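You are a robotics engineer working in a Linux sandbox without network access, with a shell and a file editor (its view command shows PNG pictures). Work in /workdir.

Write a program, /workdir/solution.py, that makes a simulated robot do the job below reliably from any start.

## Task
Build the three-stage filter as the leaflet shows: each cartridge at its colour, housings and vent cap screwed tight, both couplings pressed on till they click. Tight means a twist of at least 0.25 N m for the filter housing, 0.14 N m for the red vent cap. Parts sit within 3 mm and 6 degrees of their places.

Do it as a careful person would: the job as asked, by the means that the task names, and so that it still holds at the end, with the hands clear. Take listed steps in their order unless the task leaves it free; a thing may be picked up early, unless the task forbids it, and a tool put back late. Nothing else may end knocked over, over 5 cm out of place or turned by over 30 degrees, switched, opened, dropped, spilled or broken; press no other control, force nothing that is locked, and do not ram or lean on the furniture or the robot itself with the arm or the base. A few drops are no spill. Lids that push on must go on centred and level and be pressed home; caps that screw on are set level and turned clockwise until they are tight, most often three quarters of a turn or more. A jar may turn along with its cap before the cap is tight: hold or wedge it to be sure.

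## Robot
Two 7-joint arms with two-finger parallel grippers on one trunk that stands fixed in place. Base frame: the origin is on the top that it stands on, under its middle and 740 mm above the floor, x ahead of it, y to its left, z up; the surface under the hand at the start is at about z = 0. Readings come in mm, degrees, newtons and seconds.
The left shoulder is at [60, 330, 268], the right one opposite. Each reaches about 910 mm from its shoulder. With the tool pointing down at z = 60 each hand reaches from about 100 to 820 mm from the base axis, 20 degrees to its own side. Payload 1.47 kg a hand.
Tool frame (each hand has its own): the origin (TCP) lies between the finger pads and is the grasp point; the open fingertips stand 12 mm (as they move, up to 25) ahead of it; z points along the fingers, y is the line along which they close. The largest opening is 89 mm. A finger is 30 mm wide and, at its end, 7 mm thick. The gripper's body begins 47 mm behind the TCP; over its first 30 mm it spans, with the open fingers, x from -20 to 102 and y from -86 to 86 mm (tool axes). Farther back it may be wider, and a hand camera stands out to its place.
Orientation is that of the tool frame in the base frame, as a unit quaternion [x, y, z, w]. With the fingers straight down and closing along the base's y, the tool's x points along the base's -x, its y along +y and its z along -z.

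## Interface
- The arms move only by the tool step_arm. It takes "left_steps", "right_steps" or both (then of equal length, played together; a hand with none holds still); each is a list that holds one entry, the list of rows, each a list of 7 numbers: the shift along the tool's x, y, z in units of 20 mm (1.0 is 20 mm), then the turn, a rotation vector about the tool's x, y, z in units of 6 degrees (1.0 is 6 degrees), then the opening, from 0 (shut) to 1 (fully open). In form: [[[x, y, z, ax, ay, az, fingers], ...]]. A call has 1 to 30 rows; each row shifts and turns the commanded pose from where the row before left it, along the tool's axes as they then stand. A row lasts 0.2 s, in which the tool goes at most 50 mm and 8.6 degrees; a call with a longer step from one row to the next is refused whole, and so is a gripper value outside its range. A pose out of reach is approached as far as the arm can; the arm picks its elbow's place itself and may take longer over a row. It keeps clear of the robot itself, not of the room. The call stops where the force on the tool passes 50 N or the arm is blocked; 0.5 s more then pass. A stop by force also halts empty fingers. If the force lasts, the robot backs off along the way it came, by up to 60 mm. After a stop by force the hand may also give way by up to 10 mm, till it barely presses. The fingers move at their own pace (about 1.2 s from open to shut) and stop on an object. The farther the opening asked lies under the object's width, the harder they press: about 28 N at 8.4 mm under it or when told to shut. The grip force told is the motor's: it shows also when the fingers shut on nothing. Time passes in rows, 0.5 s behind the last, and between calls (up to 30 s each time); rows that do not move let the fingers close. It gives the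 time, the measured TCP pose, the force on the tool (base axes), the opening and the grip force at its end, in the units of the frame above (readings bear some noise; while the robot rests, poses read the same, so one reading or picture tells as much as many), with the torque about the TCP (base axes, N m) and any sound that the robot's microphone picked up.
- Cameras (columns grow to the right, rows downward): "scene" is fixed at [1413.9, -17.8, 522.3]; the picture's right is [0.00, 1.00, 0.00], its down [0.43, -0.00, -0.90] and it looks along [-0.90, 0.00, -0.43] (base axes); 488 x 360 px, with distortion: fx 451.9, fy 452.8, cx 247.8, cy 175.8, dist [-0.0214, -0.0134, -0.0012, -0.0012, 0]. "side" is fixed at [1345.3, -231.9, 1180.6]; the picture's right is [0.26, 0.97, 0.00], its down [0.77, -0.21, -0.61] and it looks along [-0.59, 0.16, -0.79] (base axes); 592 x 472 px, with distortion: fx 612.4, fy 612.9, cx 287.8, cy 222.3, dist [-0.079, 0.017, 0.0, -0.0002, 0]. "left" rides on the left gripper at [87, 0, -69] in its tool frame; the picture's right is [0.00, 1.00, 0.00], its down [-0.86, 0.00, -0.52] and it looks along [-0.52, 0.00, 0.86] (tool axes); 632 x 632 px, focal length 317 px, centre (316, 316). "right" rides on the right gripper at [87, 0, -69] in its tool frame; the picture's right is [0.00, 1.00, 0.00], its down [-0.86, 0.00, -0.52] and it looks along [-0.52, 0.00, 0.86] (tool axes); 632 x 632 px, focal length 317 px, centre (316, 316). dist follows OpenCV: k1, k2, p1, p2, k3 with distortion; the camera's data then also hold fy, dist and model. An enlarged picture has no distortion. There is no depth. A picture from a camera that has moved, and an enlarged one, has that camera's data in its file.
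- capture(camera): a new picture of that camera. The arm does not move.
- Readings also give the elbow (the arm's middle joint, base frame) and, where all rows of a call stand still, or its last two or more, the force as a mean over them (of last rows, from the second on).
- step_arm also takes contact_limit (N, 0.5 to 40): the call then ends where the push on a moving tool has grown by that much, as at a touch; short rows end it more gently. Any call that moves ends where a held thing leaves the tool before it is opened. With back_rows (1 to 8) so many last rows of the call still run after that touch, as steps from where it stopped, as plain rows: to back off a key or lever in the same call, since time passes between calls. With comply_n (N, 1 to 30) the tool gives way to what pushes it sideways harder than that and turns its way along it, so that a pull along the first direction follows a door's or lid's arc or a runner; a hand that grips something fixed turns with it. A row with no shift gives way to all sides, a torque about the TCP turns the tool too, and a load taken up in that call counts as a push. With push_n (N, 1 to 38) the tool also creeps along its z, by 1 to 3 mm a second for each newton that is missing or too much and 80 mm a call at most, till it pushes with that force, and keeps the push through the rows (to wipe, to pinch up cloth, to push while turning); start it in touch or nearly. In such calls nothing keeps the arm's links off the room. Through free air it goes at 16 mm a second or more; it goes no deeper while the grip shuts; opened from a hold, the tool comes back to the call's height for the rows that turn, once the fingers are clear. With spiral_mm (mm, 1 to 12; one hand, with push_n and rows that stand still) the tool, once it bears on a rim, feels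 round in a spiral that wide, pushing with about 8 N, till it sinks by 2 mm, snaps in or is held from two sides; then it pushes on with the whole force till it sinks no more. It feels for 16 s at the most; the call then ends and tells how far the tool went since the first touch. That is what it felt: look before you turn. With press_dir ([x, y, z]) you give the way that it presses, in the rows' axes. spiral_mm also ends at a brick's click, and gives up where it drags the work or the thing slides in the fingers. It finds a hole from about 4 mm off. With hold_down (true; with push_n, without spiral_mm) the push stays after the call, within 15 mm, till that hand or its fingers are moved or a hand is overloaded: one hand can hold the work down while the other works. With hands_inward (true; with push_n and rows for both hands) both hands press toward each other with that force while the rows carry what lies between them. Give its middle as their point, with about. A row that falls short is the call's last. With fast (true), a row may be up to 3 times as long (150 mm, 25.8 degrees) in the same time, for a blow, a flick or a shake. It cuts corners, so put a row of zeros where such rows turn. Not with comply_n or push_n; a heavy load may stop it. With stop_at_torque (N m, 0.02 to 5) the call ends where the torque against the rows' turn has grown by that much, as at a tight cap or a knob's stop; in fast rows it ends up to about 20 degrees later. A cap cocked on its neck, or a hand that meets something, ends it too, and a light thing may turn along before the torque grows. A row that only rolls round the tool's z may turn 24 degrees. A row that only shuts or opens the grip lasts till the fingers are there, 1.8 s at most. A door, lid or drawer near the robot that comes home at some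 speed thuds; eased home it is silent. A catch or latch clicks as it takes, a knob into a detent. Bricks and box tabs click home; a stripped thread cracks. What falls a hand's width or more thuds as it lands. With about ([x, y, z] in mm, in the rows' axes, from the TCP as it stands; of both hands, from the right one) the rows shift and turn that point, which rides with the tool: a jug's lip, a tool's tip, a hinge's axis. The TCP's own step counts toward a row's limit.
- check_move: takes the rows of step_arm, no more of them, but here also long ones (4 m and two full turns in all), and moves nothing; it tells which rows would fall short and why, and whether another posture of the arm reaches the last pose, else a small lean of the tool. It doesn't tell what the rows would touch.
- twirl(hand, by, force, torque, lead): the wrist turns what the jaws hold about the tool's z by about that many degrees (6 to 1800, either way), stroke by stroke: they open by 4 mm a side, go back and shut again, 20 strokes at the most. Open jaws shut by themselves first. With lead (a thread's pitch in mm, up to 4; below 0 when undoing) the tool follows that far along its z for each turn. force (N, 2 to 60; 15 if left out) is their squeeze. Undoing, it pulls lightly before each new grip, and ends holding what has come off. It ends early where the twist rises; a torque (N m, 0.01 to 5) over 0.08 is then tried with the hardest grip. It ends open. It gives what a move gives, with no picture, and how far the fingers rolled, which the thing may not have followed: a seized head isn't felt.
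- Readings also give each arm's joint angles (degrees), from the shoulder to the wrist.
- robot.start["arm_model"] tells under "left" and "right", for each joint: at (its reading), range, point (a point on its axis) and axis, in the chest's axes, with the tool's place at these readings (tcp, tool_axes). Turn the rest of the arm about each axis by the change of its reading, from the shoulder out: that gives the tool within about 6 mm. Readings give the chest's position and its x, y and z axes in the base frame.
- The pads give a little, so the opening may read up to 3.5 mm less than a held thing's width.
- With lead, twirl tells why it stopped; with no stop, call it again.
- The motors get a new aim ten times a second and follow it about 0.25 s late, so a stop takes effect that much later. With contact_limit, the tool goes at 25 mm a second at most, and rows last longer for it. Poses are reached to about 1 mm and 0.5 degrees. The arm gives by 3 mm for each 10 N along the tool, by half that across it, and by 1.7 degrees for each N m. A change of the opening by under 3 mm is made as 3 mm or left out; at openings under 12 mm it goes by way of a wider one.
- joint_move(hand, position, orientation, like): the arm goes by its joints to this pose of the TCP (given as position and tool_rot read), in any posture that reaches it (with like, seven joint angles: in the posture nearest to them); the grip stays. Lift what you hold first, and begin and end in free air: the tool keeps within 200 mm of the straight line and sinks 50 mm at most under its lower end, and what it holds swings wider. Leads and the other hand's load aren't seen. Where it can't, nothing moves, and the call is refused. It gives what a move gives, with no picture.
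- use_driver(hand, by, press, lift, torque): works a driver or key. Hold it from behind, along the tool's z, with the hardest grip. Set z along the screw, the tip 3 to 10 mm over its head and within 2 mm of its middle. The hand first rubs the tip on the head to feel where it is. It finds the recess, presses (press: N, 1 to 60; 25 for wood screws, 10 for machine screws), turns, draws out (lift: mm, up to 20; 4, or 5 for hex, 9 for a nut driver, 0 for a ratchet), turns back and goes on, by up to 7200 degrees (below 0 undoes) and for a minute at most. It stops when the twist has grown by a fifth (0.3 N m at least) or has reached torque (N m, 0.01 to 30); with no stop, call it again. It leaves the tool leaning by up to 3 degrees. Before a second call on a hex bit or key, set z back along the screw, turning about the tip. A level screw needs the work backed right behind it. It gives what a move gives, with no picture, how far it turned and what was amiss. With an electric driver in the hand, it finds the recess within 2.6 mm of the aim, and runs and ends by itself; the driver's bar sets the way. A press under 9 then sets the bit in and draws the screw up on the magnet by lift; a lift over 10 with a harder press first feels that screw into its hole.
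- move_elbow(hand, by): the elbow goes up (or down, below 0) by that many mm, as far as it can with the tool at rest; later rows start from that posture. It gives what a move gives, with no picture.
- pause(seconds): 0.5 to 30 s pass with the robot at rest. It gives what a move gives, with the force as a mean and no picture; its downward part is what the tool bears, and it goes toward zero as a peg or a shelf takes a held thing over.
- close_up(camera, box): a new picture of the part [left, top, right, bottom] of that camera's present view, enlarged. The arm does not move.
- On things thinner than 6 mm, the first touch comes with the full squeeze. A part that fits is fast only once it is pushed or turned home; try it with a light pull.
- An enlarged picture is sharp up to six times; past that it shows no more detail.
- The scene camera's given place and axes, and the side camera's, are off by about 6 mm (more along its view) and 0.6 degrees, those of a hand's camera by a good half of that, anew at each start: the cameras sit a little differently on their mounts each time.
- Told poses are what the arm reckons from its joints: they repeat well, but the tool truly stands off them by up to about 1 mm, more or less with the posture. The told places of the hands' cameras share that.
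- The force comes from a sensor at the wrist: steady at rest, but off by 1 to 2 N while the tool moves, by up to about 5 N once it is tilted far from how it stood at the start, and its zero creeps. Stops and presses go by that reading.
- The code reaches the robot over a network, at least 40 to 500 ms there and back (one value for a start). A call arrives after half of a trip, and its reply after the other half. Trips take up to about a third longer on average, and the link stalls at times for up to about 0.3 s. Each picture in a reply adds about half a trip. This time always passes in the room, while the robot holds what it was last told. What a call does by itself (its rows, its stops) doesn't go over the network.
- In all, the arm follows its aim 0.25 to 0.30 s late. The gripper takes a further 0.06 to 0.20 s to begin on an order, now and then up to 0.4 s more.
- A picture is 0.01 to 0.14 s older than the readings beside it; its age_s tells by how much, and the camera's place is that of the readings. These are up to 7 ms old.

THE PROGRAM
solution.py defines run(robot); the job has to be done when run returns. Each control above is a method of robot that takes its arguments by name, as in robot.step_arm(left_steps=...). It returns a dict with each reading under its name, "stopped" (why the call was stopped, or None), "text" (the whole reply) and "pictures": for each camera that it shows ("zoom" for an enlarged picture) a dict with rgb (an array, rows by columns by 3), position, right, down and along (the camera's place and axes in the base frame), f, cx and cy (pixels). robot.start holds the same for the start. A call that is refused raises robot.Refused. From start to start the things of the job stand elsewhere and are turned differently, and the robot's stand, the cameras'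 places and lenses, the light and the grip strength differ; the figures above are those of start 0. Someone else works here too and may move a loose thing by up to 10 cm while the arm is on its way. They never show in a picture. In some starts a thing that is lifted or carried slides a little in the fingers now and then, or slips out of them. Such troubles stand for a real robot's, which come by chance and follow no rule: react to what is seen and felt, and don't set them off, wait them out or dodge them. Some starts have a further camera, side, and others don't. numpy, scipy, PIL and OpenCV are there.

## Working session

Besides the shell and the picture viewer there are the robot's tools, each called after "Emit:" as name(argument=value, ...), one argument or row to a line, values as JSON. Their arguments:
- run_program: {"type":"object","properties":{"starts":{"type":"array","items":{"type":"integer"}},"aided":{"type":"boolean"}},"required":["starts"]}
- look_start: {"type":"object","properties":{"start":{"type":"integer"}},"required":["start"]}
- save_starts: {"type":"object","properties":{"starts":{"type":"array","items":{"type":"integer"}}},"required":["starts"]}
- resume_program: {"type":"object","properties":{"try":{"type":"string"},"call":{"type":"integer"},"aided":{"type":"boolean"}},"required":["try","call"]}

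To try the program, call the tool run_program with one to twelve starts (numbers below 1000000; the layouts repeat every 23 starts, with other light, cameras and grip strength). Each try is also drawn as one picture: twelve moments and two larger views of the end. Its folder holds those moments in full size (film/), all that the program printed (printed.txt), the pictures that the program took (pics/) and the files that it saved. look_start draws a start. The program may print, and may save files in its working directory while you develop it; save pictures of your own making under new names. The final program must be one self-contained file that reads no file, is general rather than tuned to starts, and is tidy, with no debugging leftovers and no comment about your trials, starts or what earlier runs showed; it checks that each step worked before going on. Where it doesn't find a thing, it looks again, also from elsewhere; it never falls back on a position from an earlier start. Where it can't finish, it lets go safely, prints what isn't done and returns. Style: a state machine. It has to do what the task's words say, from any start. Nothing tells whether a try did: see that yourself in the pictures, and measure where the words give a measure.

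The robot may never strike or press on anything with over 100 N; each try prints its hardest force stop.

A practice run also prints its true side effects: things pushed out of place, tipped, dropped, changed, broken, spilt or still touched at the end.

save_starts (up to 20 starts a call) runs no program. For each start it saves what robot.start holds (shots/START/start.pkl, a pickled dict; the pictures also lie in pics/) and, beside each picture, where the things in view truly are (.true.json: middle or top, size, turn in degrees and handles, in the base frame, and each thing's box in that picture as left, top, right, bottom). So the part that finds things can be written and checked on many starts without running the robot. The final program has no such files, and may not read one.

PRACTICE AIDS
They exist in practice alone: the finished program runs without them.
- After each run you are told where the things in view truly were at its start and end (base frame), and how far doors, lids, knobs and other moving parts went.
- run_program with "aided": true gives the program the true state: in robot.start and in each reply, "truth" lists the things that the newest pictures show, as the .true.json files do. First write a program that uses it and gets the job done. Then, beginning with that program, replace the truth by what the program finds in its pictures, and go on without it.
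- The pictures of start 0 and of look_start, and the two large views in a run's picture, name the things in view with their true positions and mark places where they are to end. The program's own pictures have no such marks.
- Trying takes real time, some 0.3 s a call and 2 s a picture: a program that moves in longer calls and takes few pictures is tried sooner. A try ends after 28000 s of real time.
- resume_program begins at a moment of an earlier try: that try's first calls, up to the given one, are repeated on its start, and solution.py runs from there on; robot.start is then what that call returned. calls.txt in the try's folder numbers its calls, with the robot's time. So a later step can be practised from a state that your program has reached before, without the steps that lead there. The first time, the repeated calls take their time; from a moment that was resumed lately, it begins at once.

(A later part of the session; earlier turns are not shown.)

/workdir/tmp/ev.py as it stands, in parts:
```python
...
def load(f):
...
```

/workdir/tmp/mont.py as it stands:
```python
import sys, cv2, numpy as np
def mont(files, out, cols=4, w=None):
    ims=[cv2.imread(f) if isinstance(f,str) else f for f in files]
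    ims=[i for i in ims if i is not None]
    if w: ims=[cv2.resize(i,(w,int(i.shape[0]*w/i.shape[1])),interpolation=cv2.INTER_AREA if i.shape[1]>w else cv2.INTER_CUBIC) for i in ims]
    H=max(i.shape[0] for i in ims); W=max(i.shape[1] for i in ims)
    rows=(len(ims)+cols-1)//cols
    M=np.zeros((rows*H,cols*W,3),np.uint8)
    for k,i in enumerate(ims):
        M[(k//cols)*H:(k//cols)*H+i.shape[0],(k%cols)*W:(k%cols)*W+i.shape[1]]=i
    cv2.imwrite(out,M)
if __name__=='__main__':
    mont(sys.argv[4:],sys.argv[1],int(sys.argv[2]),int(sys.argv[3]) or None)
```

```bash
cd /workdir && cat src/d_vision.py src/e_things.py; cat tmp/z_debug.py
```

```text
# ---------------------------------------------------------------- seeing

LENS = np.array([87.0, 0.0, -69.0])
# A bias is what an arm's readings are off by: its camera's shift and turn, then the arm's own shift.
LIKELY_BIAS = np.array([3, 3, 3, 0.4, 0.4, 0.4, 1, 1, 1])


def hand_solids(tool, opening):
    """The parts of a hand that hide things from its camera."""
    y, tip = opening / 2, fingertip(opening)
    solids = [box(tool, [-30, -70, -150], [30, 70, -44])]
    for low, high in (([-17, y + 1, tip - 40], [17, y + 9, tip + 1]),
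                      ([-10, y + 6, tip - 50], [10, y + 22, tip - 5]),
                      ([-17, y, -90], [17, 92, tip - 38])):
        solids.append(box(tool, low, high))
        solids.append(box(tool, [low[0], -high[1], low[2]], [high[0], -low[1], high[2]]))
    return solids


class View:
    """A picture from a hand's camera. All views of one arm share its bias."""

    def __init__(self, picture, bias, screens):
        axes = np.array([picture["right"], picture["down"], picture["along"]], float).T
        self.told = Pose(np.array(picture["position"], float), Rotation.from_matrix(axes).as_matrix())
        self.bias, self.focal = bias, picture["f"]
        self.centre = np.array([picture["cx"], picture["cy"]]) - 0.5
        self.size = np.array(picture["rgb"].shape[1::-1])
        self.screens, self.shadows = screens, {}
        self.hide_behind([])
        logs = np.log(cv2.GaussianBlur(picture["rgb"].astype(np.float32), (0, 0), 0.8) + 8)
        red, green, blue = np.moveaxis(logs, -1, 0)
        self.tones = np.stack([red - green, blue - green, (red + green + blue) / 3])
        plain = (np.hypot(*self.tones[:2]) < 0.2) & (green > 4.2)
        if plain.mean() > 0.03:
            self.tones -= np.median(self.tones[:, plain], axis=1)[:, None, None]
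        self.maps = {}

    def camera(self, change=0.0):
        bias = self.bias + change
        return self.told.shifted(bias[6:]).then(Pose(bias[:3], turn(bias[3:6])))

    def hide_behind(self, solids):
        """From now on, what lies behind these solids or the robot counts as not seen."""
        rows, columns = np.indices(self.size[::-1] // 4 + 1) * 4 + 1.5
        rays = np.stack([columns - self.centre[0], rows - self.centre[1], 0 * rows + self.focal], -1)
        camera = self.camera()
        rays = rays / self.focal @ camera.axes.T
        self.shadows = {solid: self.shadows[solid] if solid in self.shadows
                        else solid.ray_lengths(camera.at, rays) for solid in self.screens + solids}
        self.depths = np.min([np.full(rays.shape[:2], np.inf), *self.shadows.values()], 0)

    def project(self, points, camera=None):
        """Pixels and depths of points."""
        local = (camera or self.camera()).local(points)
        depth = np.maximum(local[..., 2], 1.0)
        return local[..., :2] * (self.focal / depth)[..., None] + self.centre, depth

    def sees(self, pixels, depth):
        inside = ((pixels > 2) & (pixels < self.size - 3)).all(-1) & (depth > 1)
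        return inside & (depth < self.read(self.depths, pixels / 4 - 0.4))

    @staticmethod
    def read(image, pixels):
        index = np.clip(pixels + 0.5, 0, np.array(image.shape[::-1]) - 1).astype(int)
        return image[index[..., 1], index[..., 0]]

    def map(self, colour):
        """How much each pixel has of a colour: about 0 on the table, 1 on that colour."""
        if colour not in self.maps:
            self.maps[colour] = np.float32(COLOURS[colour](*self.tones))
        return self.maps[colour]


def share(values):
    return np.clip(values, 0, 1)


def spread_out(values):
    return cv2.dilate(np.float32(values), np.ones((7, 7)))


def closed_up(values):
    return cv2.morphologyEx(np.float32(values), cv2.MORPH_CLOSE, np.ones((7, 7)))


COLOURS = {
    "red": lambda r, b, tone: share((r + b) / 0.6),
    "blue": lambda r, b, tone: share((b - r) / 0.7),
    "green": lambda r, b, tone: share(np.minimum(-r, -b) / 0.22),
    "brass": lambda r, b, tone: share((-b - np.abs(r)) / 0.5),
    "orange": lambda r, b, tone: share(np.minimum(r, -b) / 0.4),
    "wood": lambda r, b, tone: share(np.minimum(r / 0.2, -b / 0.3)),
    "cream": lambda r, b, tone: (np.clip((r - b) / 0.15, -0.7, 1.4) * share((tone + 0.8) / 0.3)
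                                 * (1 - spread_out(share((r - b - 0.45) / 0.2)))),
    "light": lambda r, b, tone: np.clip(tone, -0.5, 0.8) / 0.35,
    "paper": lambda r, b, tone: closed_up(np.clip(tone, -0.5, 0.8) / 0.35),
    "dark": lambda r, b, tone: np.clip(-tone, -0.2, 1.5) / 0.6,
    "inlet": lambda r, b, tone: spread_out(share((b - r) / 0.7)) * spread_out(share((-b - np.abs(r)) / 0.5)),
}


class Band:
    """A coloured stretch of a round body. At a closed end, the end face has that colour too."""

    def __init__(self, colour, low, high, radius, closed=(True, True), offset=(0, 0), faces=None):
        self.colour, self.ends, self.radius = colour, (low, high), radius
        self.closed, self.offset, self.faces = closed, np.array([*offset, 0.0]), faces

    def outline(self, eye, count):
        """Points of the outline as seen from eyes, the way along it at each, and the way out."""
        eye = eye - self.offset
        middle = np.arctan2(eye[:, 1], eye[:, 0])[:, None]
        limb = np.arccos(np.minimum(self.radius / length(eye[:, :2]), 1))[:, None]
        steps = (np.arange(count) + 0.5) / count
        pieces = []
        for z, sign, closed in zip(self.ends, (-1, 1), self.closed):
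            behind = (closed & (sign * (eye[:, 2] - z) > 0))[:, None]
            span = np.where(behind, 2 * np.pi - 2 * limb, 2 * limb)
            out = heading(np.degrees(middle + np.where(behind, limb, -limb) + span * steps))
            along = np.cross(UP, out) * (self.radius * span / count)[..., None]
            pieces.append((self.radius * out + z * UP, along, np.where(behind[..., None], out, sign * UP)))
        height = self.ends[1] - self.ends[0]
        steps = steps[::2] + 0.5 / count if height < self.radius else steps
        for sign in (-1, 1):
            out = heading(np.degrees(middle + sign * limb + 0 * steps))
            points = self.radius * out + (self.ends[0] + height * steps)[:, None] * UP
            pieces.append((points, 0 * out + UP * height / len(steps) * (limb > 0)[..., None], out))
        points, along, out = (np.concatenate(piece, 1) for piece in zip(*pieces))
        if self.faces:
            along = along * (self.faces * (eye[:, 2] - self.ends[0]) > 0)[:, None, None]
        return points + self.offset, along, out


class Face:
    """A coloured flat polygon that shows from one side."""

    def __init__(self, colour, corners, side):
        self.colour, self.corners, self.side = colour, np.array(corners, float), np.array(side, float)

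    def outline(self, eye, count):
        edges = np.roll(self.corners, -1, 0) - self.corners
        counts = np.ceil(1.5 * count * length(edges) / length(edges).max()).astype(int)
        middle = self.corners.mean(0)
        points = np.vstack([corner + edge * ((np.arange(n) + 0.5) / n)[:, None]
                            for corner, edge, n in zip(self.corners, edges, counts)])
        shown = ((eye - middle) @ self.side > 0)[:, None, None]
        along = np.repeat(edges / counts[:, None], counts, 0) * shown
        return points + 0 * along, along, points - middle + 0 * along


def trace(figure, at, axes, view, count):
    """A figure's outline in a view, for several poses: its points in the thing's frame, their
    pixels, outward normals, pixels to a mm, the length each stands for, and which ones show."""
    camera = view.camera()
    eye = np.einsum("nji,nj->ni", axes, camera.at - at)
    local, along, out = figure.outline(eye, count)
    normal = np.cross(along, unit(local - eye[:, None]))
    extent = length(normal)
    normal = unit(normal) * np.sign((normal * out).sum(-1))[..., None]
    back = np.swapaxes(axes, 1, 2)
    points = at[:, None] + local @ back
    pixels, depth = view.project(points, camera)
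    outward = view.project(points + normal @ back, camera)[0] - pixels
    return local, pixels, unit(outward), length(outward), extent, view.sees(pixels, depth) & (extent > 0)


def evidence(figures, at, axes, views, margin, count=4):
    """For several poses, how clearly the pictures show the figures' outlines: 0 to 1."""
    total, weight = np.zeros(len(at)), np.zeros(len(at))
    for view in views:
        found, shown, whole = 0.0, 0.0, 1e-6
        for figure in figures:
            _, pixels, normals, scale, extent, seen = trace(figure, at, axes, view, count)
            step = normals * np.maximum(margin * scale, 1.5)[..., None]
            image = view.map(figure.colour)
            contrast = np.clip(view.read(image, pixels - step) - view.read(image, pixels + step), -0.3, 1)
            found += (contrast * extent * seen).sum(1)
            shown += (extent * seen).sum(1)
            whole += extent.sum(1)
        total += found / whole
        weight += shown / whole
    return total / (weight + 0.15 * np.sqrt(len(views)))


def unevenness(view, face, radius):
    """How much a round face's colour varies in a view, apart from a steady shading."""
    spots = grid(*[np.linspace(-radius, radius, 17)] * 2, [0.0])
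    pixels, depth = view.project(face.place(spots))
    seen = view.sees(pixels, depth) & (length(spots) < radius)
    tones = np.array([view.read(tone, pixels[seen]) for tone in view.tones]).T
    plane = spots[seen] + UP
    return np.sqrt(((tones - plane @ np.linalg.lstsq(plane, tones, rcond=None)[0]) ** 2).sum() / max(seen.sum(), 1))


def find_edges(figure, pose, view, reach):
    """Outline points (thing's frame), with normal, nearest colour edge and pixel noise of each."""
    local, pixels, normals, scale, extent, seen = (
        v[0] for v in trace(figure, pose.at[None], pose.axes[None], view, 16))
    stride = np.maximum(reach * scale / 12, 0.45)
    offsets = np.arange(-16, 17)
    probes = np.float32(pixels[:, None] + (stride[:, None] * offsets)[..., None] * normals[:, None])
    profiles = cv2.remap(view.map(figure.colour), probes[..., 0], probes[..., 1], cv2.INTER_LINEAR,
                         borderMode=cv2.BORDER_REPLICATE)
    drop = -5.0 * gaussian_filter1d(profiles, 2.0, axis=1, order=1)
    best = (np.minimum(drop, 1.5) * np.exp(-(offsets / 18) ** 2))[:, 3:-3].argmax(1) + 3
    before, peak, after = (drop[np.arange(len(best)), best + k] for k in (-1, 0, 1))
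    place = offsets[best] + np.clip(0.5 * (before - after) / (before - 2 * peak + after - 1e-9), -0.5, 0.5)
    good = seen & (peak > 0.2) & (peak >= np.maximum(before, after))
    noise = 2 * stride * np.sqrt(np.maximum(1, 12 * stride / np.maximum(extent * scale, 1e-3)))
    edges = pixels + (place * stride)[:, None] * normals
    return local[good], normals[good], edges[good], noise[good], 2 * stride[good]


def adjust(figures, pose, views, freedom, reaches, biases=()):
    """Shifts and turns a pose until the figures' outlines lie on the pictures' edges.

    Each row of freedom is a likely error of the pose: a shift and a turn, in base axes.
    The given biases are corrected along with it, and the outlines may swell or shrink a little."""
    freedom, count = np.array(freedom, float), len(freedom)
    values = np.concatenate([np.zeros(count + 1), *(bias / LIKELY_BIAS for bias in biases)])

    def moved(values):
        change = values[:count] @ freedom
        return Pose(pose.at + change[:3], turn(change[3:]) @ pose.axes)

    def biases_in(values):
        return values[count + 1:].reshape(-1, len(LIKELY_BIAS)) * LIKELY_BIAS

    def misfits(values):
        now, tried = moved(values), biases_in(values)
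        errors = []
        for view, (local, normals, edges, noise, tolerance) in zip(views, samples):
            change = sum(new - bias for new, bias in zip(tried, biases) if bias is view.bias)
            pixels, depth = view.project(now.place(local), view.camera(change))
            miss = ((pixels - edges) * normals).sum(1) + 0.3 * values[count] * view.focal / depth
            errors.append(np.sign(miss) * np.sqrt(np.log1p((miss / tolerance) ** 2)) * tolerance / noise)
        return np.concatenate(errors + [values])

    for reach in reaches:
        samples = [[np.concatenate(v) for v in zip(*(find_edges(f, moved(values), view, reach) for f in figures))]
                   for view in views]
        values = least_squares(misfits, values, max_nfev=10).x
        for bias, new in zip(biases, biases_in(values)):
            bias[:] = new
    return moved(values)


def freedom(shift=0.0, lift=0.0, lean=0.0, spin=0.0):
    """Likely errors of a pose, for adjust."""
    rows = np.diag([shift, shift, lift, lean, lean, spin])
    return rows[rows.any(1)]


# ---------------------------------------------------------------- the things of the job

Hold = namedtuple("Hold", "tool width spare")
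Hold.__doc__ = """A way to hold a round part: the tool's pose in the part's frame, coming from its
x side; the width between the fingers; and how much less deep they may reach."""


def across(radius, grips):
    """Holds across a round part. A grip gives the fingers' angle to its axis (0 is from the upper
    end), where along the axis they cross it, and how far their tips reach past that point."""
    holds = []
    for slant, along, depth in grips:
        z = -turn([0, 1, 0], slant)[:, 2]
        at = along * UP + (depth - fingertip(2 * radius)) * z
        for side in (1, -1) if slant else (1,):
            holds.append(Hold(Pose(at, frame(z, [0, side, 0])), 2 * radius, max(depth - 2, 0) if slant else 0))
    return holds


def end_to_end(height):
    at = np.array([fingertip(height) - 8, 0, 0])
    return [Hold(Pose(at, frame([-1, 0, 0], side * UP)), height, 3) for side in (1, -1)]


class Kind:
    """A sort of thing. Its figures are what shows in pictures; the key is a colour that marks a
    spot round the anchor. A round part's z runs from its middle to the end that is mounted on top."""

    def __init__(self, name, figures, key, solids=(), anchor=(0, 0, 0), spot=20.0, grain=6.0,
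                 radius=0.0, height=0.0, holds=()):
        self.name, self.figures, self.key, self.anchor = name, figures, key, np.array(anchor, float)
        self.spot, self.grain, self.radius, self.height = spot, grain, radius, height
        self.solids = solids or [post(radius, -height / 2, height / 2)]
        self.holds = holds

    def balls(self):
        """A round part as balls in its own frame."""
        rim = self.radius * heading(np.arange(0, 360, 30))
        levels = np.linspace(-self.height / 2, self.height / 2, int(self.height / 20) + 2)
        return np.array([[x, y, z, 0] for x, y, _ in rim for z in levels])


def post(radius, low, high, spot=(0, 0)):
    return cylinder([*spot, low], [*spot, high], radius)


def rectangle(x, y_low, z_low, y_high, z_high):
    return [[-x, y_low, z_low], [x, y_low, z_low], [x, y_high, z_high], [-x, y_high, z_high]]


OPEN = (False, False)
VENT = (157.0, 20.0)
NIPPLES = {"blue": (-200.0, -12.0), "green": (200.0, -12.0)}
BOSSES = {"white": (-90.0, 0.0), "black": (0.0, 0.0), "orange": (90.0, 0.0)}
BOSS_TOP = 52.0
PEGS = [(-85.0, 0.0), (0.0, 0.0), (85.0, 0.0)]
PEG_TOP = 22.0

FITTINGS = [Band("red", 36, 46, 7.75, offset=VENT), Band("brass", 46, 55, 2.75, offset=VENT)] + [
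    band for colour, spot in NIPPLES.items()
    for band in (Band(colour, 36, 38.5, 12.75, offset=spot), Band("brass", 38.5, 55, 5.75, offset=spot))]
MANIFOLD = Kind(
    "manifold", [Face("light", rectangle(223, -37, 35, 37, 35), UP)] + FITTINGS, "inlet",
    [box(WORLD, [-225, -39, 0], [225, 39, 36]), box(WORLD, [-248, -12, 0], [248, 12, 9]), post(7.75, 36, 55, VENT)]
    + [solid for spot in BOSSES.values() for solid in (post(22.3, 36, BOSS_TOP, spot), post(5.75, 52, 75, spot))]
    + [solid for spot in NIPPLES.values() for solid in (post(12.75, 36, 38.5, spot), post(5.75, 36, 56, spot))],
    anchor=(*NIPPLES["blue"], 42), spot=14, grain=8)
LEAFLET = Kind(
    "leaflet", [Face("paper", rectangle(210, -97, 3, 52, 261), [0, -0.87, 0.5]),
                Face("paper", rectangle(210, -97, 2, 96, 2), [0, 0.87, -0.1])], "paper",
    [box(Pose(np.array([0, -97.0, 0]), turn([-1, 0, 0], 29.7)), [-211, -2, 0], [211, 4, 303]),
     box(WORLD, [-211, -97, 0], [211, 97, 3]), box(WORLD, [-127, 20, 0], [127, 84, 200])], spot=40, grain=12)
BOARD = Kind(
    "seal board", [Face("wood", rectangle(125, -35, 8, 35, 8), UP)], "wood",
    [box(WORLD, [-125, -35, 0], [125, 35, 8])] + [post(20, 8, PEG_TOP, spot) for spot in PEGS],
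    anchor=(0, 0, 10), spot=50, grain=8)
RING = Kind("seal ring", [Band("red", -2, 2, 29.1)], "red", spot=55, grain=5, radius=29, height=5)
CAP = Kind(
    "vent cap", [Band("red", -1.1, 9, 12.6)], "red", grain=5, radius=12.5, height=20,
    holds=across(12.5, [(0, 10, 12), (15, 4, 5), (30, 1, 0), (50, -3, 0), (90, 3, 8), (130, 6, 0)]))
HOUSING = Kind(
    "housing", [Band("blue", -57, -43.2, 28.5, (True, False)), Band("blue", 45.5, 56, 28.7, (False, True))], "blue",
    spot=60, grain=8, radius=28.5, height=114,
    holds=across(28.5, [(0, 57, 21), (45, 20, 14), (30, 32, 14), (60, 12, 14), (75, 5, 14), (90, 0, 14),
                        (105, -6, 14), (120, -12, 14), (135, -20, 14), (150, -32, 14)]))
CARTRIDGES = {
    name: Kind(f"{name} cartridge", [Band(colour, -34, 37, 17, OPEN), Band("light", 41, 42, 17.5, faces=1),
                                     Band("light", -42, -41, 17.5, faces=-1)], colour,
               spot=30, radius=17.5, height=84,
               holds=across(17.5, [(0, 42, 28), (15, 25, 12), (30, 18, 10), (45, 10, 10), (60, 8, 10),
                                   (90, 0, 12), (125, -8, 10)]))
    for name, colour in (("orange", "orange"), ("black", "dark"), ("white", "cream"))
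}
COUPLINGS = {
    name: Kind(f"{name} coupling", [Band(name, -23.5, 0, 12.5, (True, False)),
                                    Band("dark", 6.5, 23.3, 5.4, (False, True))], name,
               [post(12.5, -23.5, 0), post(10.5, 0, 7), post(6, 7, 23.5)],
               anchor=(0, 0, -12), grain=5, radius=12.5, height=47,
               holds=across(12.5, [(0, -1, 15.5), (20, -10, 4), (50, -17, 0), (35, -11, 0), (50, -8, 0),
                                   (70, -12, 4), (90, -12, 8), (110, -12, 4), (130, -7, 0)])
               + end_to_end(47) + across(5.5, [(0, 23.5, 14), (35, 14, 2), (50, 15, 3)]))
    for name in NIPPLES
}

Seat = namedtuple("Seat", "kind spot meets rests ends")
Seat.__doc__ = """A part's place on the manifold, with the heights of the part's middle
where it first meets its seat, where it rests on it, and where it is home."""

ASSEMBLY = [
    [Seat(CAP, VENT, 65, 59, 56)],
    [Seat(RING, spot, 78, 43, 37.2) for spot in BOSSES.values()],
    [Seat(CARTRIDGES[name], spot, 117, 93, 93) for name, spot in BOSSES.items()],
    [Seat(HOUSING, spot, 192, 105, 96) for spot in BOSSES.values()],
    [Seat(COUPLINGS[name], spot, 79, 74, 62.5) for name, spot in NIPPLES.items()],
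]


def search(kind, stances, views, area, most=4, tries=9000):
    """Likely poses of a thing within a box on the table, with their scores, best first.
    A stance is a height with axes."""
    found = []
    xs, ys = (np.arange(-half, half, kind.grain) for half in area.half[:2])
    cells = level(area.pose.place(grid(xs, ys, [0.0])))
    for height, group in itertools.groupby(stances, lambda stance: stance[0]):
        axes = np.array([stance[1] for stance in group])
        anchors = axes @ kind.anchor
        total, seen = 0.0, 0.3
        for view in views:
            pixels, depth = view.project(cells + UP * (height + anchors[0, 2]))
            shown = view.sees(pixels, depth)
            total, seen = total + view.read(view.map(kind.key), pixels) * shown, seen + shown
        plan = (total / seen).reshape(len(xs), len(ys))
        blob = kind.spot / kind.grain / 3
        peaks = cv2.GaussianBlur(plan, (0, 0), blob) - cv2.GaussianBlur(plan, (0, 0), 3 * blob)
        spots = cells[np.argsort(-peaks.ravel())[:min(1500, tries // len(axes))]]
        at = (spots[:, None] - level(anchors) + UP * height).reshape(-1, 3)
        all_axes = np.tile(axes, (len(spots), 1, 1))
        scores = evidence(kind.figures, at, all_axes, views, 0.8 * kind.grain, 3)
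        for _ in range(most):
            best = scores.argmax()
            found.append((scores[best], Pose(at[best], all_axes[best])))
            alike = np.abs(all_axes - all_axes[best]).max((1, 2)) < 0.7
            scores[alike & (length(at - at[best]) < kind.spot)] = -1
    found.sort(key=lambda entry: -entry[0])
    reaches = kind.grain * np.array([2, 1.2, 0.7, 0.4])
    poses = [adjust(kind.figures, pose, views, freedom(shift=reaches[0], spin=15), reaches)
             for _, pose in found[:2 * most]]
    return sorted([(score(kind, pose, views), pose) for pose in poses], key=lambda entry: -entry[0])


def score(kind, pose, views):
    return np.mean([evidence(kind.figures, pose.at[None], pose.axes[None], views, kind.grain / k, 8) for k in (2, 5)])


def turned_stances(yaws):
    return [(0.0, turn(UP, yaw)) for yaw in yaws]


def resting_stances(kind):
    """The ways in which a round part can rest on the table."""
    standing = [(kind.height / 2, np.eye(3))]
    if kind is RING:
        return standing
    return standing + [(kind.radius, frame(heading(yaw))) for yaw in range(0, 360, 20)]



# ======== debug
import time,pickle,re
np.set_printoptions(precision=1,suppress=True,linewidth=200)
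T0=time.time()
LOG=open('log.txt','w'); DBG={'truth':None,'n':0,'calls':0,'job':None}
def log(*a): print(*a,file=LOG,flush=True)
class Spy:
    def __init__(s,r):
        s.r=r; s.start=dict(r.start); s.Refused=r.Refused
        if RESUME:
            P={c:r.capture(camera=c)['pictures'][c] for c in('left','right')}; s.start['pictures']=P; DBG['calls']=2+RESUME_CALL
    def __getattr__(s,n):
        def f(**k):
            try: r=getattr(s.r,n)(**k)
            except s.Refused as e:
                R=DBG['job'].arms[0].readings; log('  REFUSED',n,k.get('hand'),np.array(k.get('like',[])),np.array(k.get('position',[])),'L',R['left_joint angles'],'R',R['right_joint angles'],e); raise
            DBG['calls']+=1
            if n=='joint_move':
                d=np.array(r[k['hand']+'_joint angles'])-k['like']; log(f"    #{DBG['calls']} joint_move {k['hand']}",np.array(k['like']).round(),np.array(k['position']).round(),*(['OFF',d] if np.abs(d).max()>4 else []))
            if r.get('truth'): DBG['truth']=r['truth']
            h=k.get('hand') or ('left' if 'left_steps' in k else 'right' if 'right_steps' in k else None)
            if n in('step_arm','twirl') or r['stopped']:
                heard=re.findall(r'heard[^\n]*',r['text'])
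                log(f"    #{DBG['calls']} {n} {h}",np.array(r[h+'_position']),'F',np.array(r[h+'_contact_force']),'o',r[h+'_opening'],r['stopped'] or '',*heard,*( [re.findall(r'(?:fingers rolled|strokes)[^\n]*',r['text']),'j7',r[h+'_joint angles'][6]] if n=='twirl' else []),'OUT' if 'out of reach' in r['text'] else '')
            return r
        return f
_view=View.__init__
def _init(s,p,m,sc):
    _view(s,p,m,sc); s.rgb=p['rgb']; s.picture=p; s.truth=DBG['truth']
View.__init__=_init
def true_of(t,pose):
    T=[x for x in DBG['truth'] or [] if all(w in x['name'] for w in t.kind.name.split())]
    if not T: return ''
    x=min(T,key=lambda x:length(pose.at-x['centre'])); return f"err {pose.at-x['centre']} ttilt {x['tilt']}"
def draw(v,figs,pose,name):
    im=np.ascontiguousarray(v.rgb[...,::-1])
    for f in figs:
        _,px,n,sc,ex,seen=trace(f,pose.at[None],pose.axes[None],v,16)
        for p in px[0][seen[0]]: cv2.circle(im,tuple((p*16).astype(int)),20,(0,255,255),-1,cv2.LINE_AA,4)
    cv2.putText(im,name,(5,20),0,.6,(0,255,255),2); cv2.imwrite(f'd_{name}.jpg',im)
_measure=Scene.measure
def _m(s,t,views,errors,*a):
    p0=t.pose; ok=_measure(s,t,views,errors,*a); p=t.pose
    if len(views)<3:
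        DBG['n']+=1; name=f"{DBG['n']:03d}_{DBG['state']}"
        log(f"  {name} {t.kind.name} ok={ok} sc={score(t.kind,p,views):.2f} at {p.at} tilt {angle(p.axes[:,2],UP):.1f} moved {p.at-p0.at} {angle(p.axes[:,2],p0.axes[:,2]):.1f}",true_of(t,p))
        draw(views[-1],t.kind.figures,p,name)
        if DBG['truth']: pickle.dump((t.kind.name,tuple(p0),tuple(p),[(v.picture,v.bias.copy(),v.depths,v.truth) for v in views],errors),open(f'm_{name}.pkl','wb'))
    return ok
Scene.measure=_m
_slide=Scene.measure_slide
def _s(s,t,view,slides):
    p0=t.pose; _slide(s,t,view,slides); p=t.pose; views=[view]
    DBG['n']+=1; name=f"{DBG['n']:03d}_{DBG['state']}"
    log(f"  {name} {t.kind.name} sc={score(t.kind,p0,views):.2f}>{score(t.kind,p,views):.2f} at {p.at} tilt {angle(p.axes[:,2],UP):.1f} moved {p.at-p0.at} {angle(p.axes[:,2],p0.axes[:,2]):.1f}",true_of(t,p))
    draw(view,t.kind.figures,p,name)
    if DBG['truth']: pickle.dump((t.kind.name,tuple(p0),tuple(p),[(v.picture,v.bias.copy(),v.depths,v.truth) for v in views],slides),open(f'm_{name}.pkl','wb'))
Scene.measure_slide=_s
_unev=unevenness
def unevenness(view,face,radius):
    u=_unev(view,face,radius); a=angle(view.camera().at-face.at,face.axes[:,2]); log(f'  uneven {u:.3f} at {min(a,180-a):.0f} deg'); return u
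def _wrap(n):
    f=getattr(Job,n)
    def g(s):
        DBG['state']=n; t0=time.process_time()
        log(f"{n} call {DBG['calls']} t={s.arms[0].readings['t']:.0f} cpu={t0:.0f} wall={time.time()-T0:.0f}",s.part.kind.name if s.part and n!='choose' else '')
        if n=='choose':
            pickle.dump(dict(things=[(tuple(t.pose) if t.pose else None,[x for st in ASSEMBLY for x in st].index(t.seat) if t.seat else None,t.is_home,t.is_inspected) for t in s.scene.things],mounts=[a.bias for a in s.arms]),open(f"state_{DBG['calls']}.pkl",'wb'))
        try: r=f(s)
        except Setback as e: log('SETBACK',e); raise
        if n in('calibrate','survey'):
            log('  manifold',s.scene.manifold.pose.at,round(bearing(s.scene.manifold.pose.axes[:,0]),2),[np.round(a.bias,2).tolist() for a in s.arms],'missing',[t.kind.name for t in s.scene.missing()])
            if n=='calibrate': log('  ',[(t.kind.name[:5],true_of(t,t.pose)[4:-8]) for t in s.scene.things[1:] if t.pose])
            if n=='calibrate': pickle.dump([(v.picture,[a.bias is v.bias for a in s.arms].index(True),v.depths) for v in s.views],open('calib.pkl','wb'))
        if n=='choose' and r==s.fetch: log('  plan',s.part.kind.name,s.transfer.pick.arm.side,'slant',round(angle(s.transfer.hold.tool.axes[:,2],-UP)),'stop',s.transfer.stop and s.transfer.stop.at,f'{time.process_time()-t0:.0f}s')
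        return r
    g.__name__=n; setattr(Job,n,g)
for n in 'raise_arms survey calibrate look_further inspect choose fetch set_aside set_on_seat tip_ring fetch_ring set_ring press_ring screw_tight press_coupling check recover finish roll_closer pull_board put_back let_down withdraw'.split(): _wrap(n)
def run(robot):
    j=Job(Spy(robot)); DBG['job']=j
    if RESUME:
        S=pickle.loads(bytes.fromhex(RESUME)); seats=[x for st in ASSEMBLY for x in st]
        for t,(p,k,h,i) in zip(j.scene.things,S['things']): t.put(p and Pose(*p)); t.seat=None if k is None else seats[k]; t.is_home=h; t.is_inspected=i
        for a,m in zip(j.arms,S['mounts']): a.bias[:len(m)]=m; a.asked=a.opening
        j.is_calibrated=True; j.raise_arms=j.choose; j.arm=j.arms[0]
    j.run(); log('END',DBG['calls'])
RESUME=None; RESUME_CALL=0
```

```bash
cd /workdir && grep -n -A8 "^def tipping" tmp/src_bak_051/g_plan.py; grep -n -A22 "def tip_ring" tmp/src_bak_051/h_job.py; ls tmp | head -150; cat tmp/dg.py; nproc; cat tmp/u4.py
```

```text
50:def tipping(centre, toward, side):
51-    """Poses that pinch a ring from outside, roll it, and leave it leaning on its peg."""
52-    pinch = from_above(centre, PEG_TOP - 6.5, 58, bearing(side * toward))
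53-    pivot = level(centre) + 25 * toward + (PEG_TOP - 4) * UP
54-    rolled = pinch.turned(turn(np.cross(UP, toward), 13), pivot).shifted(-0.4 * UP)
55-    return [pinch, rolled, rolled.shifted(10 * toward - 4 * UP)]
56-
57-
58-class Planner:
305:    def tip_ring(self):
306-        ring = self.part
307-        reach = self.planner.tip(ring)
308-        arm = self.start(reach, "tip a ring up")
309-        planned = ring.pose.at
310-        self.find_again([arm.look(planned, 140)], freedom(shift=4))
311-        pinch, rolled, shifted = (pose.shifted(ring.pose.at - planned) for pose in reach.poses[-3:])
312-        self.come_down(pinch, 12.0)
313-        arm.jaws(52)
314-        arm.go(rolled, 2.5)
315-        arm.go(shifted, 2.0)
316-        arm.jaws(64)
317-        arm.rise(HOVER, 8.0)
318-        toward = unit(level(shifted.at - rolled.at))
319-        ring.put(Pose(ring.pose.at + 11 * toward, turn(np.cross(UP, toward), RING_LEAN)))
320-        return self.fetch_ring
321-
322-    def fetch_ring(self):
323-        ring = self.part
324-        reach = self.planner.pick_ring(ring)
325-        arm = self.start(reach, "take the ring")
326-        planned = reach.poses[-1]
327-        toward = unit(level(ring.pose.at - planned.at))
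ML.pkl
MP.pkl
a.txt
b.txt
ba.py
ba0.json
ba2.py
build.sh
c1.png
cols.py
data.py
dev.py
dg.py
e1.py
e2.py
e3.py
e4.py
ed.py
ev.py
hx.py
kin.py
kin_test.py
lg.sh
lib0.py
m.png
m1.png
m2.png
mk.sh
mont.py
o.png
p1.py
p2.py
plans.png
plans.py
q1.py
q2.py
res.sh
rg.py
ringx.py
scene0.pkl
scene1.pkl
scene10.pkl
scene11.pkl
scene12.pkl
scene13.pkl
scene14.pkl
scene15.pkl
scene16.pkl
scene17.pkl
scene18.pkl
scene19.pkl
scene2.pkl
scene20.pkl
scene21.pkl
scene22.pkl
scene3.pkl
scene4.pkl
scene5.pkl
scene6.pkl
scene7.pkl
scene8.pkl
scene9.pkl
show.sh
sl.py
src_bak_051
st.sh
t1.py
t10.py
t11.py
t12.py
t13.py
t14.py
t15.py
t16.py
t17.py
t18.py
t19.py
t2.py
t20.py
t21.py
t3.py
t4.py
t5.py
t6.py
t7.py
t8.py
t9.py
t_collect.py
t_mast.py
t_servo.py
t_survey.py
tri.py
truth.py
u1.py
u2.py
u3.py
u4.py
v1.py
v2.py
wire.py
z_debug.py
z_exp.py
z_resume.py
import sys,re,glob,collections,numpy as np
for d in sorted(glob.glob(f'/workdir/runs/{sys.argv[1]}_*')):
    try: L=open(d+'/log.txt').read().splitlines()
    except FileNotFoundError: continue
    st=collections.Counter(); notes=[]; state=''; part=''; touches=0; un=[]; plans=[]
    def flush():
        if state=='set_on_seat' and touches>1: notes.append(f'{touches} touches {part}')
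    for l in L:
        m=re.match(r'([a-z_]+) call (\d+) t=(\d+) cpu=(\d+) wall=(\d+) ?(.*)',l)
        if m: flush(); state,call,t,cpu,wall,part=m.groups(); st[state]+=1; touches=0; continue
        if 'changed by as much' in l and not l.startswith('SET'): touches+=1
        if l.startswith('SETBACK'): notes.append(f'@{call} {state}: {l[8:75]}')
        if 'REFUSED' in l: st['refused']+=1
        if ' OFF ' in l:
            v=np.abs(np.array(re.findall(r'-?\d+\.\d*',l.split(' OFF ')[1]),float)).max()
            if v>12: notes.append(f'@{call} joints off {v:.0f}')
        if 'missing [' in l and not l.endswith('[]'): notes.append(l[l.index('missing'):])
        m=re.search(r'uneven ([\d.]+)',l)
        if m: un.append(float(m.group(1)))
        m=re.match(r'  plan (\w+) ?\w* (left|right) slant (\d+) stop (\S+)',l)
        if m: plans.append(m.group(1)[:2]+m.group(2)[0].upper()+m.group(3)+('' if m.group(4)=='None' else '*'))
        m=re.search(r'F \[\s*(\S+)\s+(\S+)\s+(\S+?)\s*\]',l)
        if m and state not in('press_coupling',):
            f=np.linalg.norm([float(x) for x in m.groups()])
            if f>9: notes.append(f'{l.split()[0]} {state} F{f:.0f}')
        m=re.match(r'  (\d+)_(\w+) (.*?) (?:ok=(\w+) )?sc=(?:([\d.]+)>)?(-?[\d.]+) at (\[.*?\]) tilt ([\d.]+) moved (\[.*?\]) ([\d.]+)(?: err (\[.*?\]) ttilt (\d+))?',l)
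        if m:
            n,s,name,ok,s0,sc,at,tilt,mv,rot,err,tt=m.groups(); V=lambda x:np.array(x.strip('[]').split(),float)
            why=[]
            if float(sc)<(0.3 if ok else 0.15): why.append(f'sc {sc}')
            if s0 and (np.abs(V(mv)).max()>0 or float(rot)>0): why.append(f'slide {s0}>{sc} {mv} {rot}')
            if err and (np.linalg.norm(V(err)[:2])>2.2 or abs(V(err)[2])>3.2): why.append(f'err {err}')
            if err and abs(float(tilt)-float(tt))>5 and 'ring' not in name: why.append(f'tilt {tilt} vs {tt}')
            if why: notes.append(f'{n}_{s} {name[:7]} '+' '.join(why))
    u=[x for x in un if 0.045<x<0.13]
    print(d[14:],f't={t} cpu={cpu} wall={wall}',' '.join(plans),{k:st[k] for k in('survey','press_ring','screw_tight','press_coupling','roll_closer','put_back','refused') if st[k]},u or '','END' if L[-1].startswith('END') else 'CUT')
    seen=collections.Counter()
    for n in notes:
        k=re.sub(r'[@#]\d+','',n); seen[k]+=1
        if seen[k]<=1: print('    ',n)
2
import sys; sys.path.insert(0,'/workdir/tmp')
from t9 import *
def restore(j,f):
    S=pickle.load(open(f,'rb')); seats=[x for st in ASSEMBLY for x in st]
    for t,(p,k,h,i) in zip(j.scene.things,S['things']): t.put(p and Pose(*p)); t.seat=None if k is None else seats[k]; t.is_home=h; t.is_inspected=i
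    j.is_calibrated=True
if __name__=='__main__':
  for s,f in ((28,'040_start28/state_655'),(29,'040_start29/state_554')):
    j=fakejob(s); restore(j,f'/workdir/runs/{f}.pkl')
    print(j.choose().__name__)
    pick=j.transfer.pick; arm=pick.arm
    m=j.planner.mounting(arm,j.part,j.seat,j.transfer.hold)
    a,b=pick.posture,m.posture
    count = int(np.abs((b - a) * JOINT_WEIGHT).max() / 40) + 1
    for q in np.linspace(a,b,count+1):
        t=arm.linkage.tool(q); print(q,t.at,t.axes[:,2].round(2),arm.linkage.chain(q)[1])
```

```bash
cd /workdir && cp -r src tmp/src_bak_055 && ls runs/051_start37 | head -80 | tr '\n' ' '; python3 - <<'E'
import json,glob
f=sorted(glob.glob('/workdir/shots/0/**/*.true.json',recursive=True))[0]
T=json.load(open(f))
for t in (T if isinstance(T,list) else T.get('things',[])): print({k:v for k,v in t.items() if k!='box'})
E
```

```text
calib.pkl calls.txt d_001_inspect.jpg d_002_fetch.jpg d_003_set_on_seat.jpg d_004_check.jpg d_005_tip_ring.jpg d_006_fetch_ring.jpg d_007_tip_ring.jpg d_008_fetch_ring.jpg d_009_tip_ring.jpg d_010_fetch_ring.jpg d_011_set_ring.jpg d_012_set_ring.jpg d_013_check.jpg d_014_tip_ring.jpg d_015_fetch_ring.jpg d_016_set_ring.jpg d_017_set_ring.jpg d_018_check.jpg d_019_tip_ring.jpg d_020_tip_ring.jpg d_021_fetch_ring.jpg d_022_tip_ring.jpg d_023_fetch_ring.jpg d_024_tip_ring.jpg d_025_fetch_ring.jpg d_026_tip_ring.jpg d_027_fetch_ring.jpg d_028_set_ring.jpg d_029_set_ring.jpg d_030_check.jpg d_031_inspect.jpg d_032_inspect.jpg d_033_inspect.jpg d_034_inspect.jpg d_035_inspect.jpg d_036_inspect.jpg d_037_fetch.jpg d_038_set_on_seat.jpg d_039_set_aside.jpg d_040_inspect.jpg d_041_inspect.jpg d_042_fetch.jpg d_043_set_on_seat.jpg d_044_set_aside.jpg d_045_inspect.jpg d_046_inspect.jpg d_047_fetch.jpg d_048_set_on_seat.jpg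 d_049_check.jpg d_050_fetch.jpg d_051_set_on_seat.jpg d_052_check.jpg d_053_fetch.jpg d_054_set_on_seat.jpg d_055_check.jpg d_056_inspect.jpg d_057_inspect.jpg d_058_inspect.jpg d_059_fetch.jpg d_060_set_on_seat.jpg d_061_check.jpg d_062_fetch.jpg d_063_set_on_seat.jpg d_064_check.jpg d_065_fetch.jpg d_066_set_on_seat.jpg d_067_check.jpg d_068_inspect.jpg d_069_inspect.jpg d_070_fetch.jpg d_071_set_on_seat.jpg d_072_fetch.jpg d_073_set_on_seat.jpg film film.png log.txt m_001_inspect.pkl m_002_fetch.pkl {'name': 'red seal ring', 'centre': [430.0, -57.0, 21.0], 'size': [58.0, 58.0, 5.0], 'yaw': -6.0, 'tilt': 0, 'foot_top_z': [18.0, 23.0]}
{'name': 'white sediment cartridge', 'centre': [168.0, -73.0, 42.0], 'size': [35.0, 35.0, 84.0], 'yaw': 154.0, 'tilt': 0, 'foot_top_z': [0.0, 84.0]}
{'name': 'red seal ring', 'centre': [515.0, -66.0, 21.0], 'size': [58.0, 58.0, 5.0], 'yaw': -6.0, 'tilt': 0, 'foot_top_z': [18.0, 23.0]}
{'name': 'black carbon cartridge', 'centre': [345.0, -19.0, 42.0], 'size': [35.0, 35.0, 84.0], 'yaw': 165.0, 'tilt': 0, 'foot_top_z': [0.0, 84.0]}
{'name': 'red seal ring', 'centre': [599.0, -75.0, 21.0], 'size': [58.0, 58.0, 5.0], 'yaw': -6.0, 'tilt': 0, 'foot_top_z': [18.0, 23.0]}
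{'name': 'orange ceramic cartridge', 'centre': [247.0, -98.0, 42.0], 'size': [35.0, 35.0, 84.0], 'yaw': -162.0, 'tilt': 0, 'foot_top_z': [0.0, 84.0]}
{'name': 'filter housing', 'centre': [857.0, 59.0, 29.0], 'size': [57.0, 57.0, 114.0], 'yaw': -76.0, 'tilt': 90, 'foot_top_z': [0.0, 57.0]}
{'name': 'filter housing', 'centre': [871.0, -83.0, 29.0], 'size': [57.0, 57.0, 114.0], 'yaw': -77.0, 'tilt': 90, 'foot_top_z': [0.0, 57.0]}
{'name': 'filter housing', 'centre': [745.0, -193.0, 29.0], 'size': [57.0, 57.0, 114.0], 'yaw': 42.0, 'tilt': 90, 'foot_top_z': [0.0, 57.0]}
{'name': 'blue hose coupling', 'centre': [197.0, 36.0, 13.0], 'size': [25.0, 25.0, 47.0], 'yaw': 46.0, 'tilt': 90, 'foot_top_z': [0.0, 25.0]}
{'name': 'green hose coupling', 'centre': [188.0, 241.0, 13.0], 'size': [25.0, 25.0, 47.0], 'yaw': -109.0, 'tilt': 90, 'foot_top_z': [0.0, 25.0]}
{'name': 'red vent cap', 'centre': [600.0, -209.0, 10.0], 'size': [25.0, 25.0, 20.0], 'yaw': -119.0, 'tilt': 0, 'foot_top_z': [0.0, 20.0]}
{'name': 'filter leaflet', 'centre': [615.0, 300.0, 133.0], 'size': [420.0, 193.0, 265.0], 'yaw': 12.0, 'tilt': 0, 'foot_top_z': [0.0, 265.0]}
{'name': 'seal board', 'centre': [515.0, -66.0, 11.0], 'size': [250.0, 70.0, 22.0], 'yaw': -6.0, 'tilt': 0, 'foot_top_z': [0.0, 22.0]}
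```

```bash
cd /workdir && python3 tmp/mont.py tmp/m.png 4 380 runs/051_start37/d_001_inspect.jpg runs/051_start37/d_002_fetch.jpg runs/051_start37/d_003_set_on_seat.jpg runs/051_start37/d_004_check.jpg runs/051_start37/d_015_fetch_ring.jpg runs/051_start37/d_016_set_ring.jpg runs/051_start37/d_017_set_ring.jpg runs/051_start37/d_018_check.jpg
```

```text
(no output)
```

View /workdir/tmp/m.png

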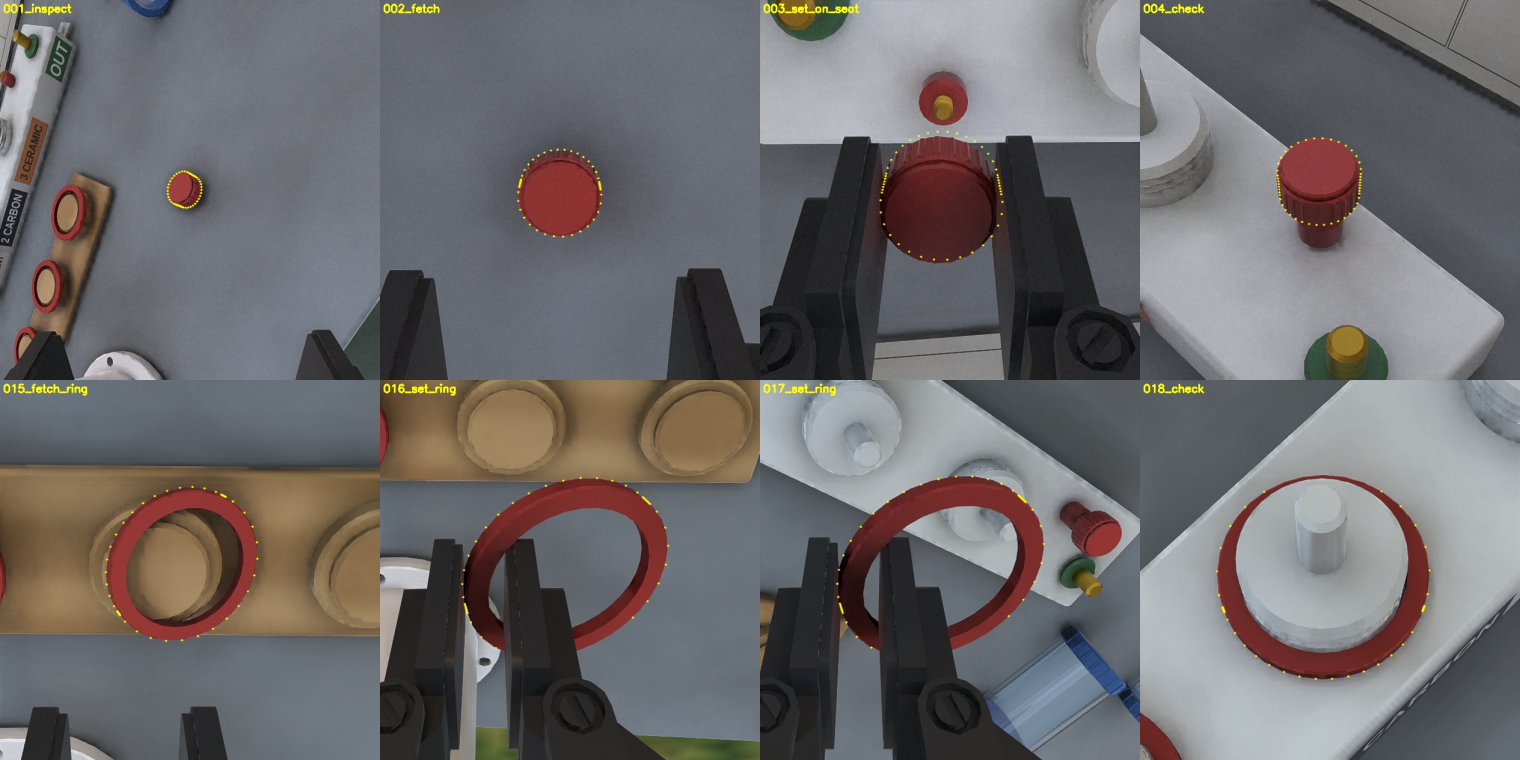

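```bash
cd /workdir && ls -d runs/*start27 runs/*start42; for d in runs/*start27 runs/*start42; do echo $d; grep -n -E "left the tool|SETBACK" $d/log.txt | cut -c1-220 | head; done; grep -n -B3 -A40 "left the tool" $(ls -d runs/*start27 | head -1)/log.txt | grep -v joint_move | cut -c1-200 | head -50
```

```text
runs/029_start27
runs/039_start27
runs/040_start27
runs/044_start42
runs/050_start42
runs/051_start42
runs/029_start27
runs/039_start27
86:SETBACK the right hand was stopped: stopped in row 8 (right hand): the force on the tool passed its limit at 50 N (the readings are from after the stop); the commanded pose is now the measured one
runs/040_start27
27:    #93 joint_move right [699.2 -73.5 128.3] F [-0.6  3.6 -0.3] o 0.0 stopped (right hand): the held thing left the tool; the commanded pose is now the measured one heard: thud 
28:SETBACK the right arm was stopped: stopped (right hand): the held thing left the tool; the commanded pose is now the measured one
runs/044_start42
122:SETBACK the vent cap doesn't go onto its seat
240:SETBACK the ring doesn't lean on its peg
261:SETBACK the ring doesn't lean on its peg
274:    #286 step_arm right [ 383.1 -319.3   41.8] F [ 0.1 -0.1  0.1] o 51.4 stopped in row 6 (right hand): the held thing left the tool; the commanded pose is now the measured one 
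283:SETBACK the ring doesn't lean on its peg
351:    #361 step_arm left [ 312.6 -248.6  108.6] F [ 0.8 -0.2 -0.1] o 0.0 stopped in row 8 (left hand): the held thing left the tool; the commanded pose is now the measured one 
352:SETBACK the left hand was stopped: stopped in row 8 (left hand): the held thing left the tool; the commanded pose is now the measured one
361:SETBACK the seal ring is gone
561:SETBACK joint_move was refused: it found no way there; nothing moved
788:    #784 joint_move right [ 578.2 -323.2  196.8] F [ 0.4 -0.8  3.9] o 25.9 stopped (right hand): the held thing left the tool; the commanded pose is now the measured one heard: thud 
runs/050_start42
runs/051_start42
104:    #130 step_arm right [ 374.8 -313.3   42.2] F [ 0.2  0.  -0.1] o 52.1 stopped in row 4 (right hand): the held thing left the tool; the commanded pose is now the measured one 
114:SETBACK the ring doesn't lean on its peg
128:    #154 step_arm right [ 374.4 -312.4   42.9] F [0.1 0.  0. ] o 52.1 stopped in row 3 (right hand): the held thing left the tool; the commanded pose is now the measured one 
137:SETBACK the ring doesn't lean on its peg
231:    #260 step_arm left [ 314.3 -253.5   42.2] F [ 1.  -0.4 -0.6] o 52.1 stopped in row 4 (left hand): the held thing left the tool; the commanded pose is now the measured one 
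241:SETBACK the ring doesn't lean on its peg
268:    #298 step_arm left [ 298.8 -240.8  138.3] F [ 0.8 -0.4 -0.1] o 0.0 stopped in row 12 (left hand): the held thing left the tool; the commanded pose is now the measured one 
269:SETBACK the left hand was stopped: stopped in row 12 (left hand): the held thing left the tool; the commanded pose is now the measured one
278:SETBACK the seal ring is gone
329:SETBACK not found: seal ringgrep: runs/029_start27/log.txt: No such file or directory
grep: runs/029_start27/log.txt: No such file or directory
```

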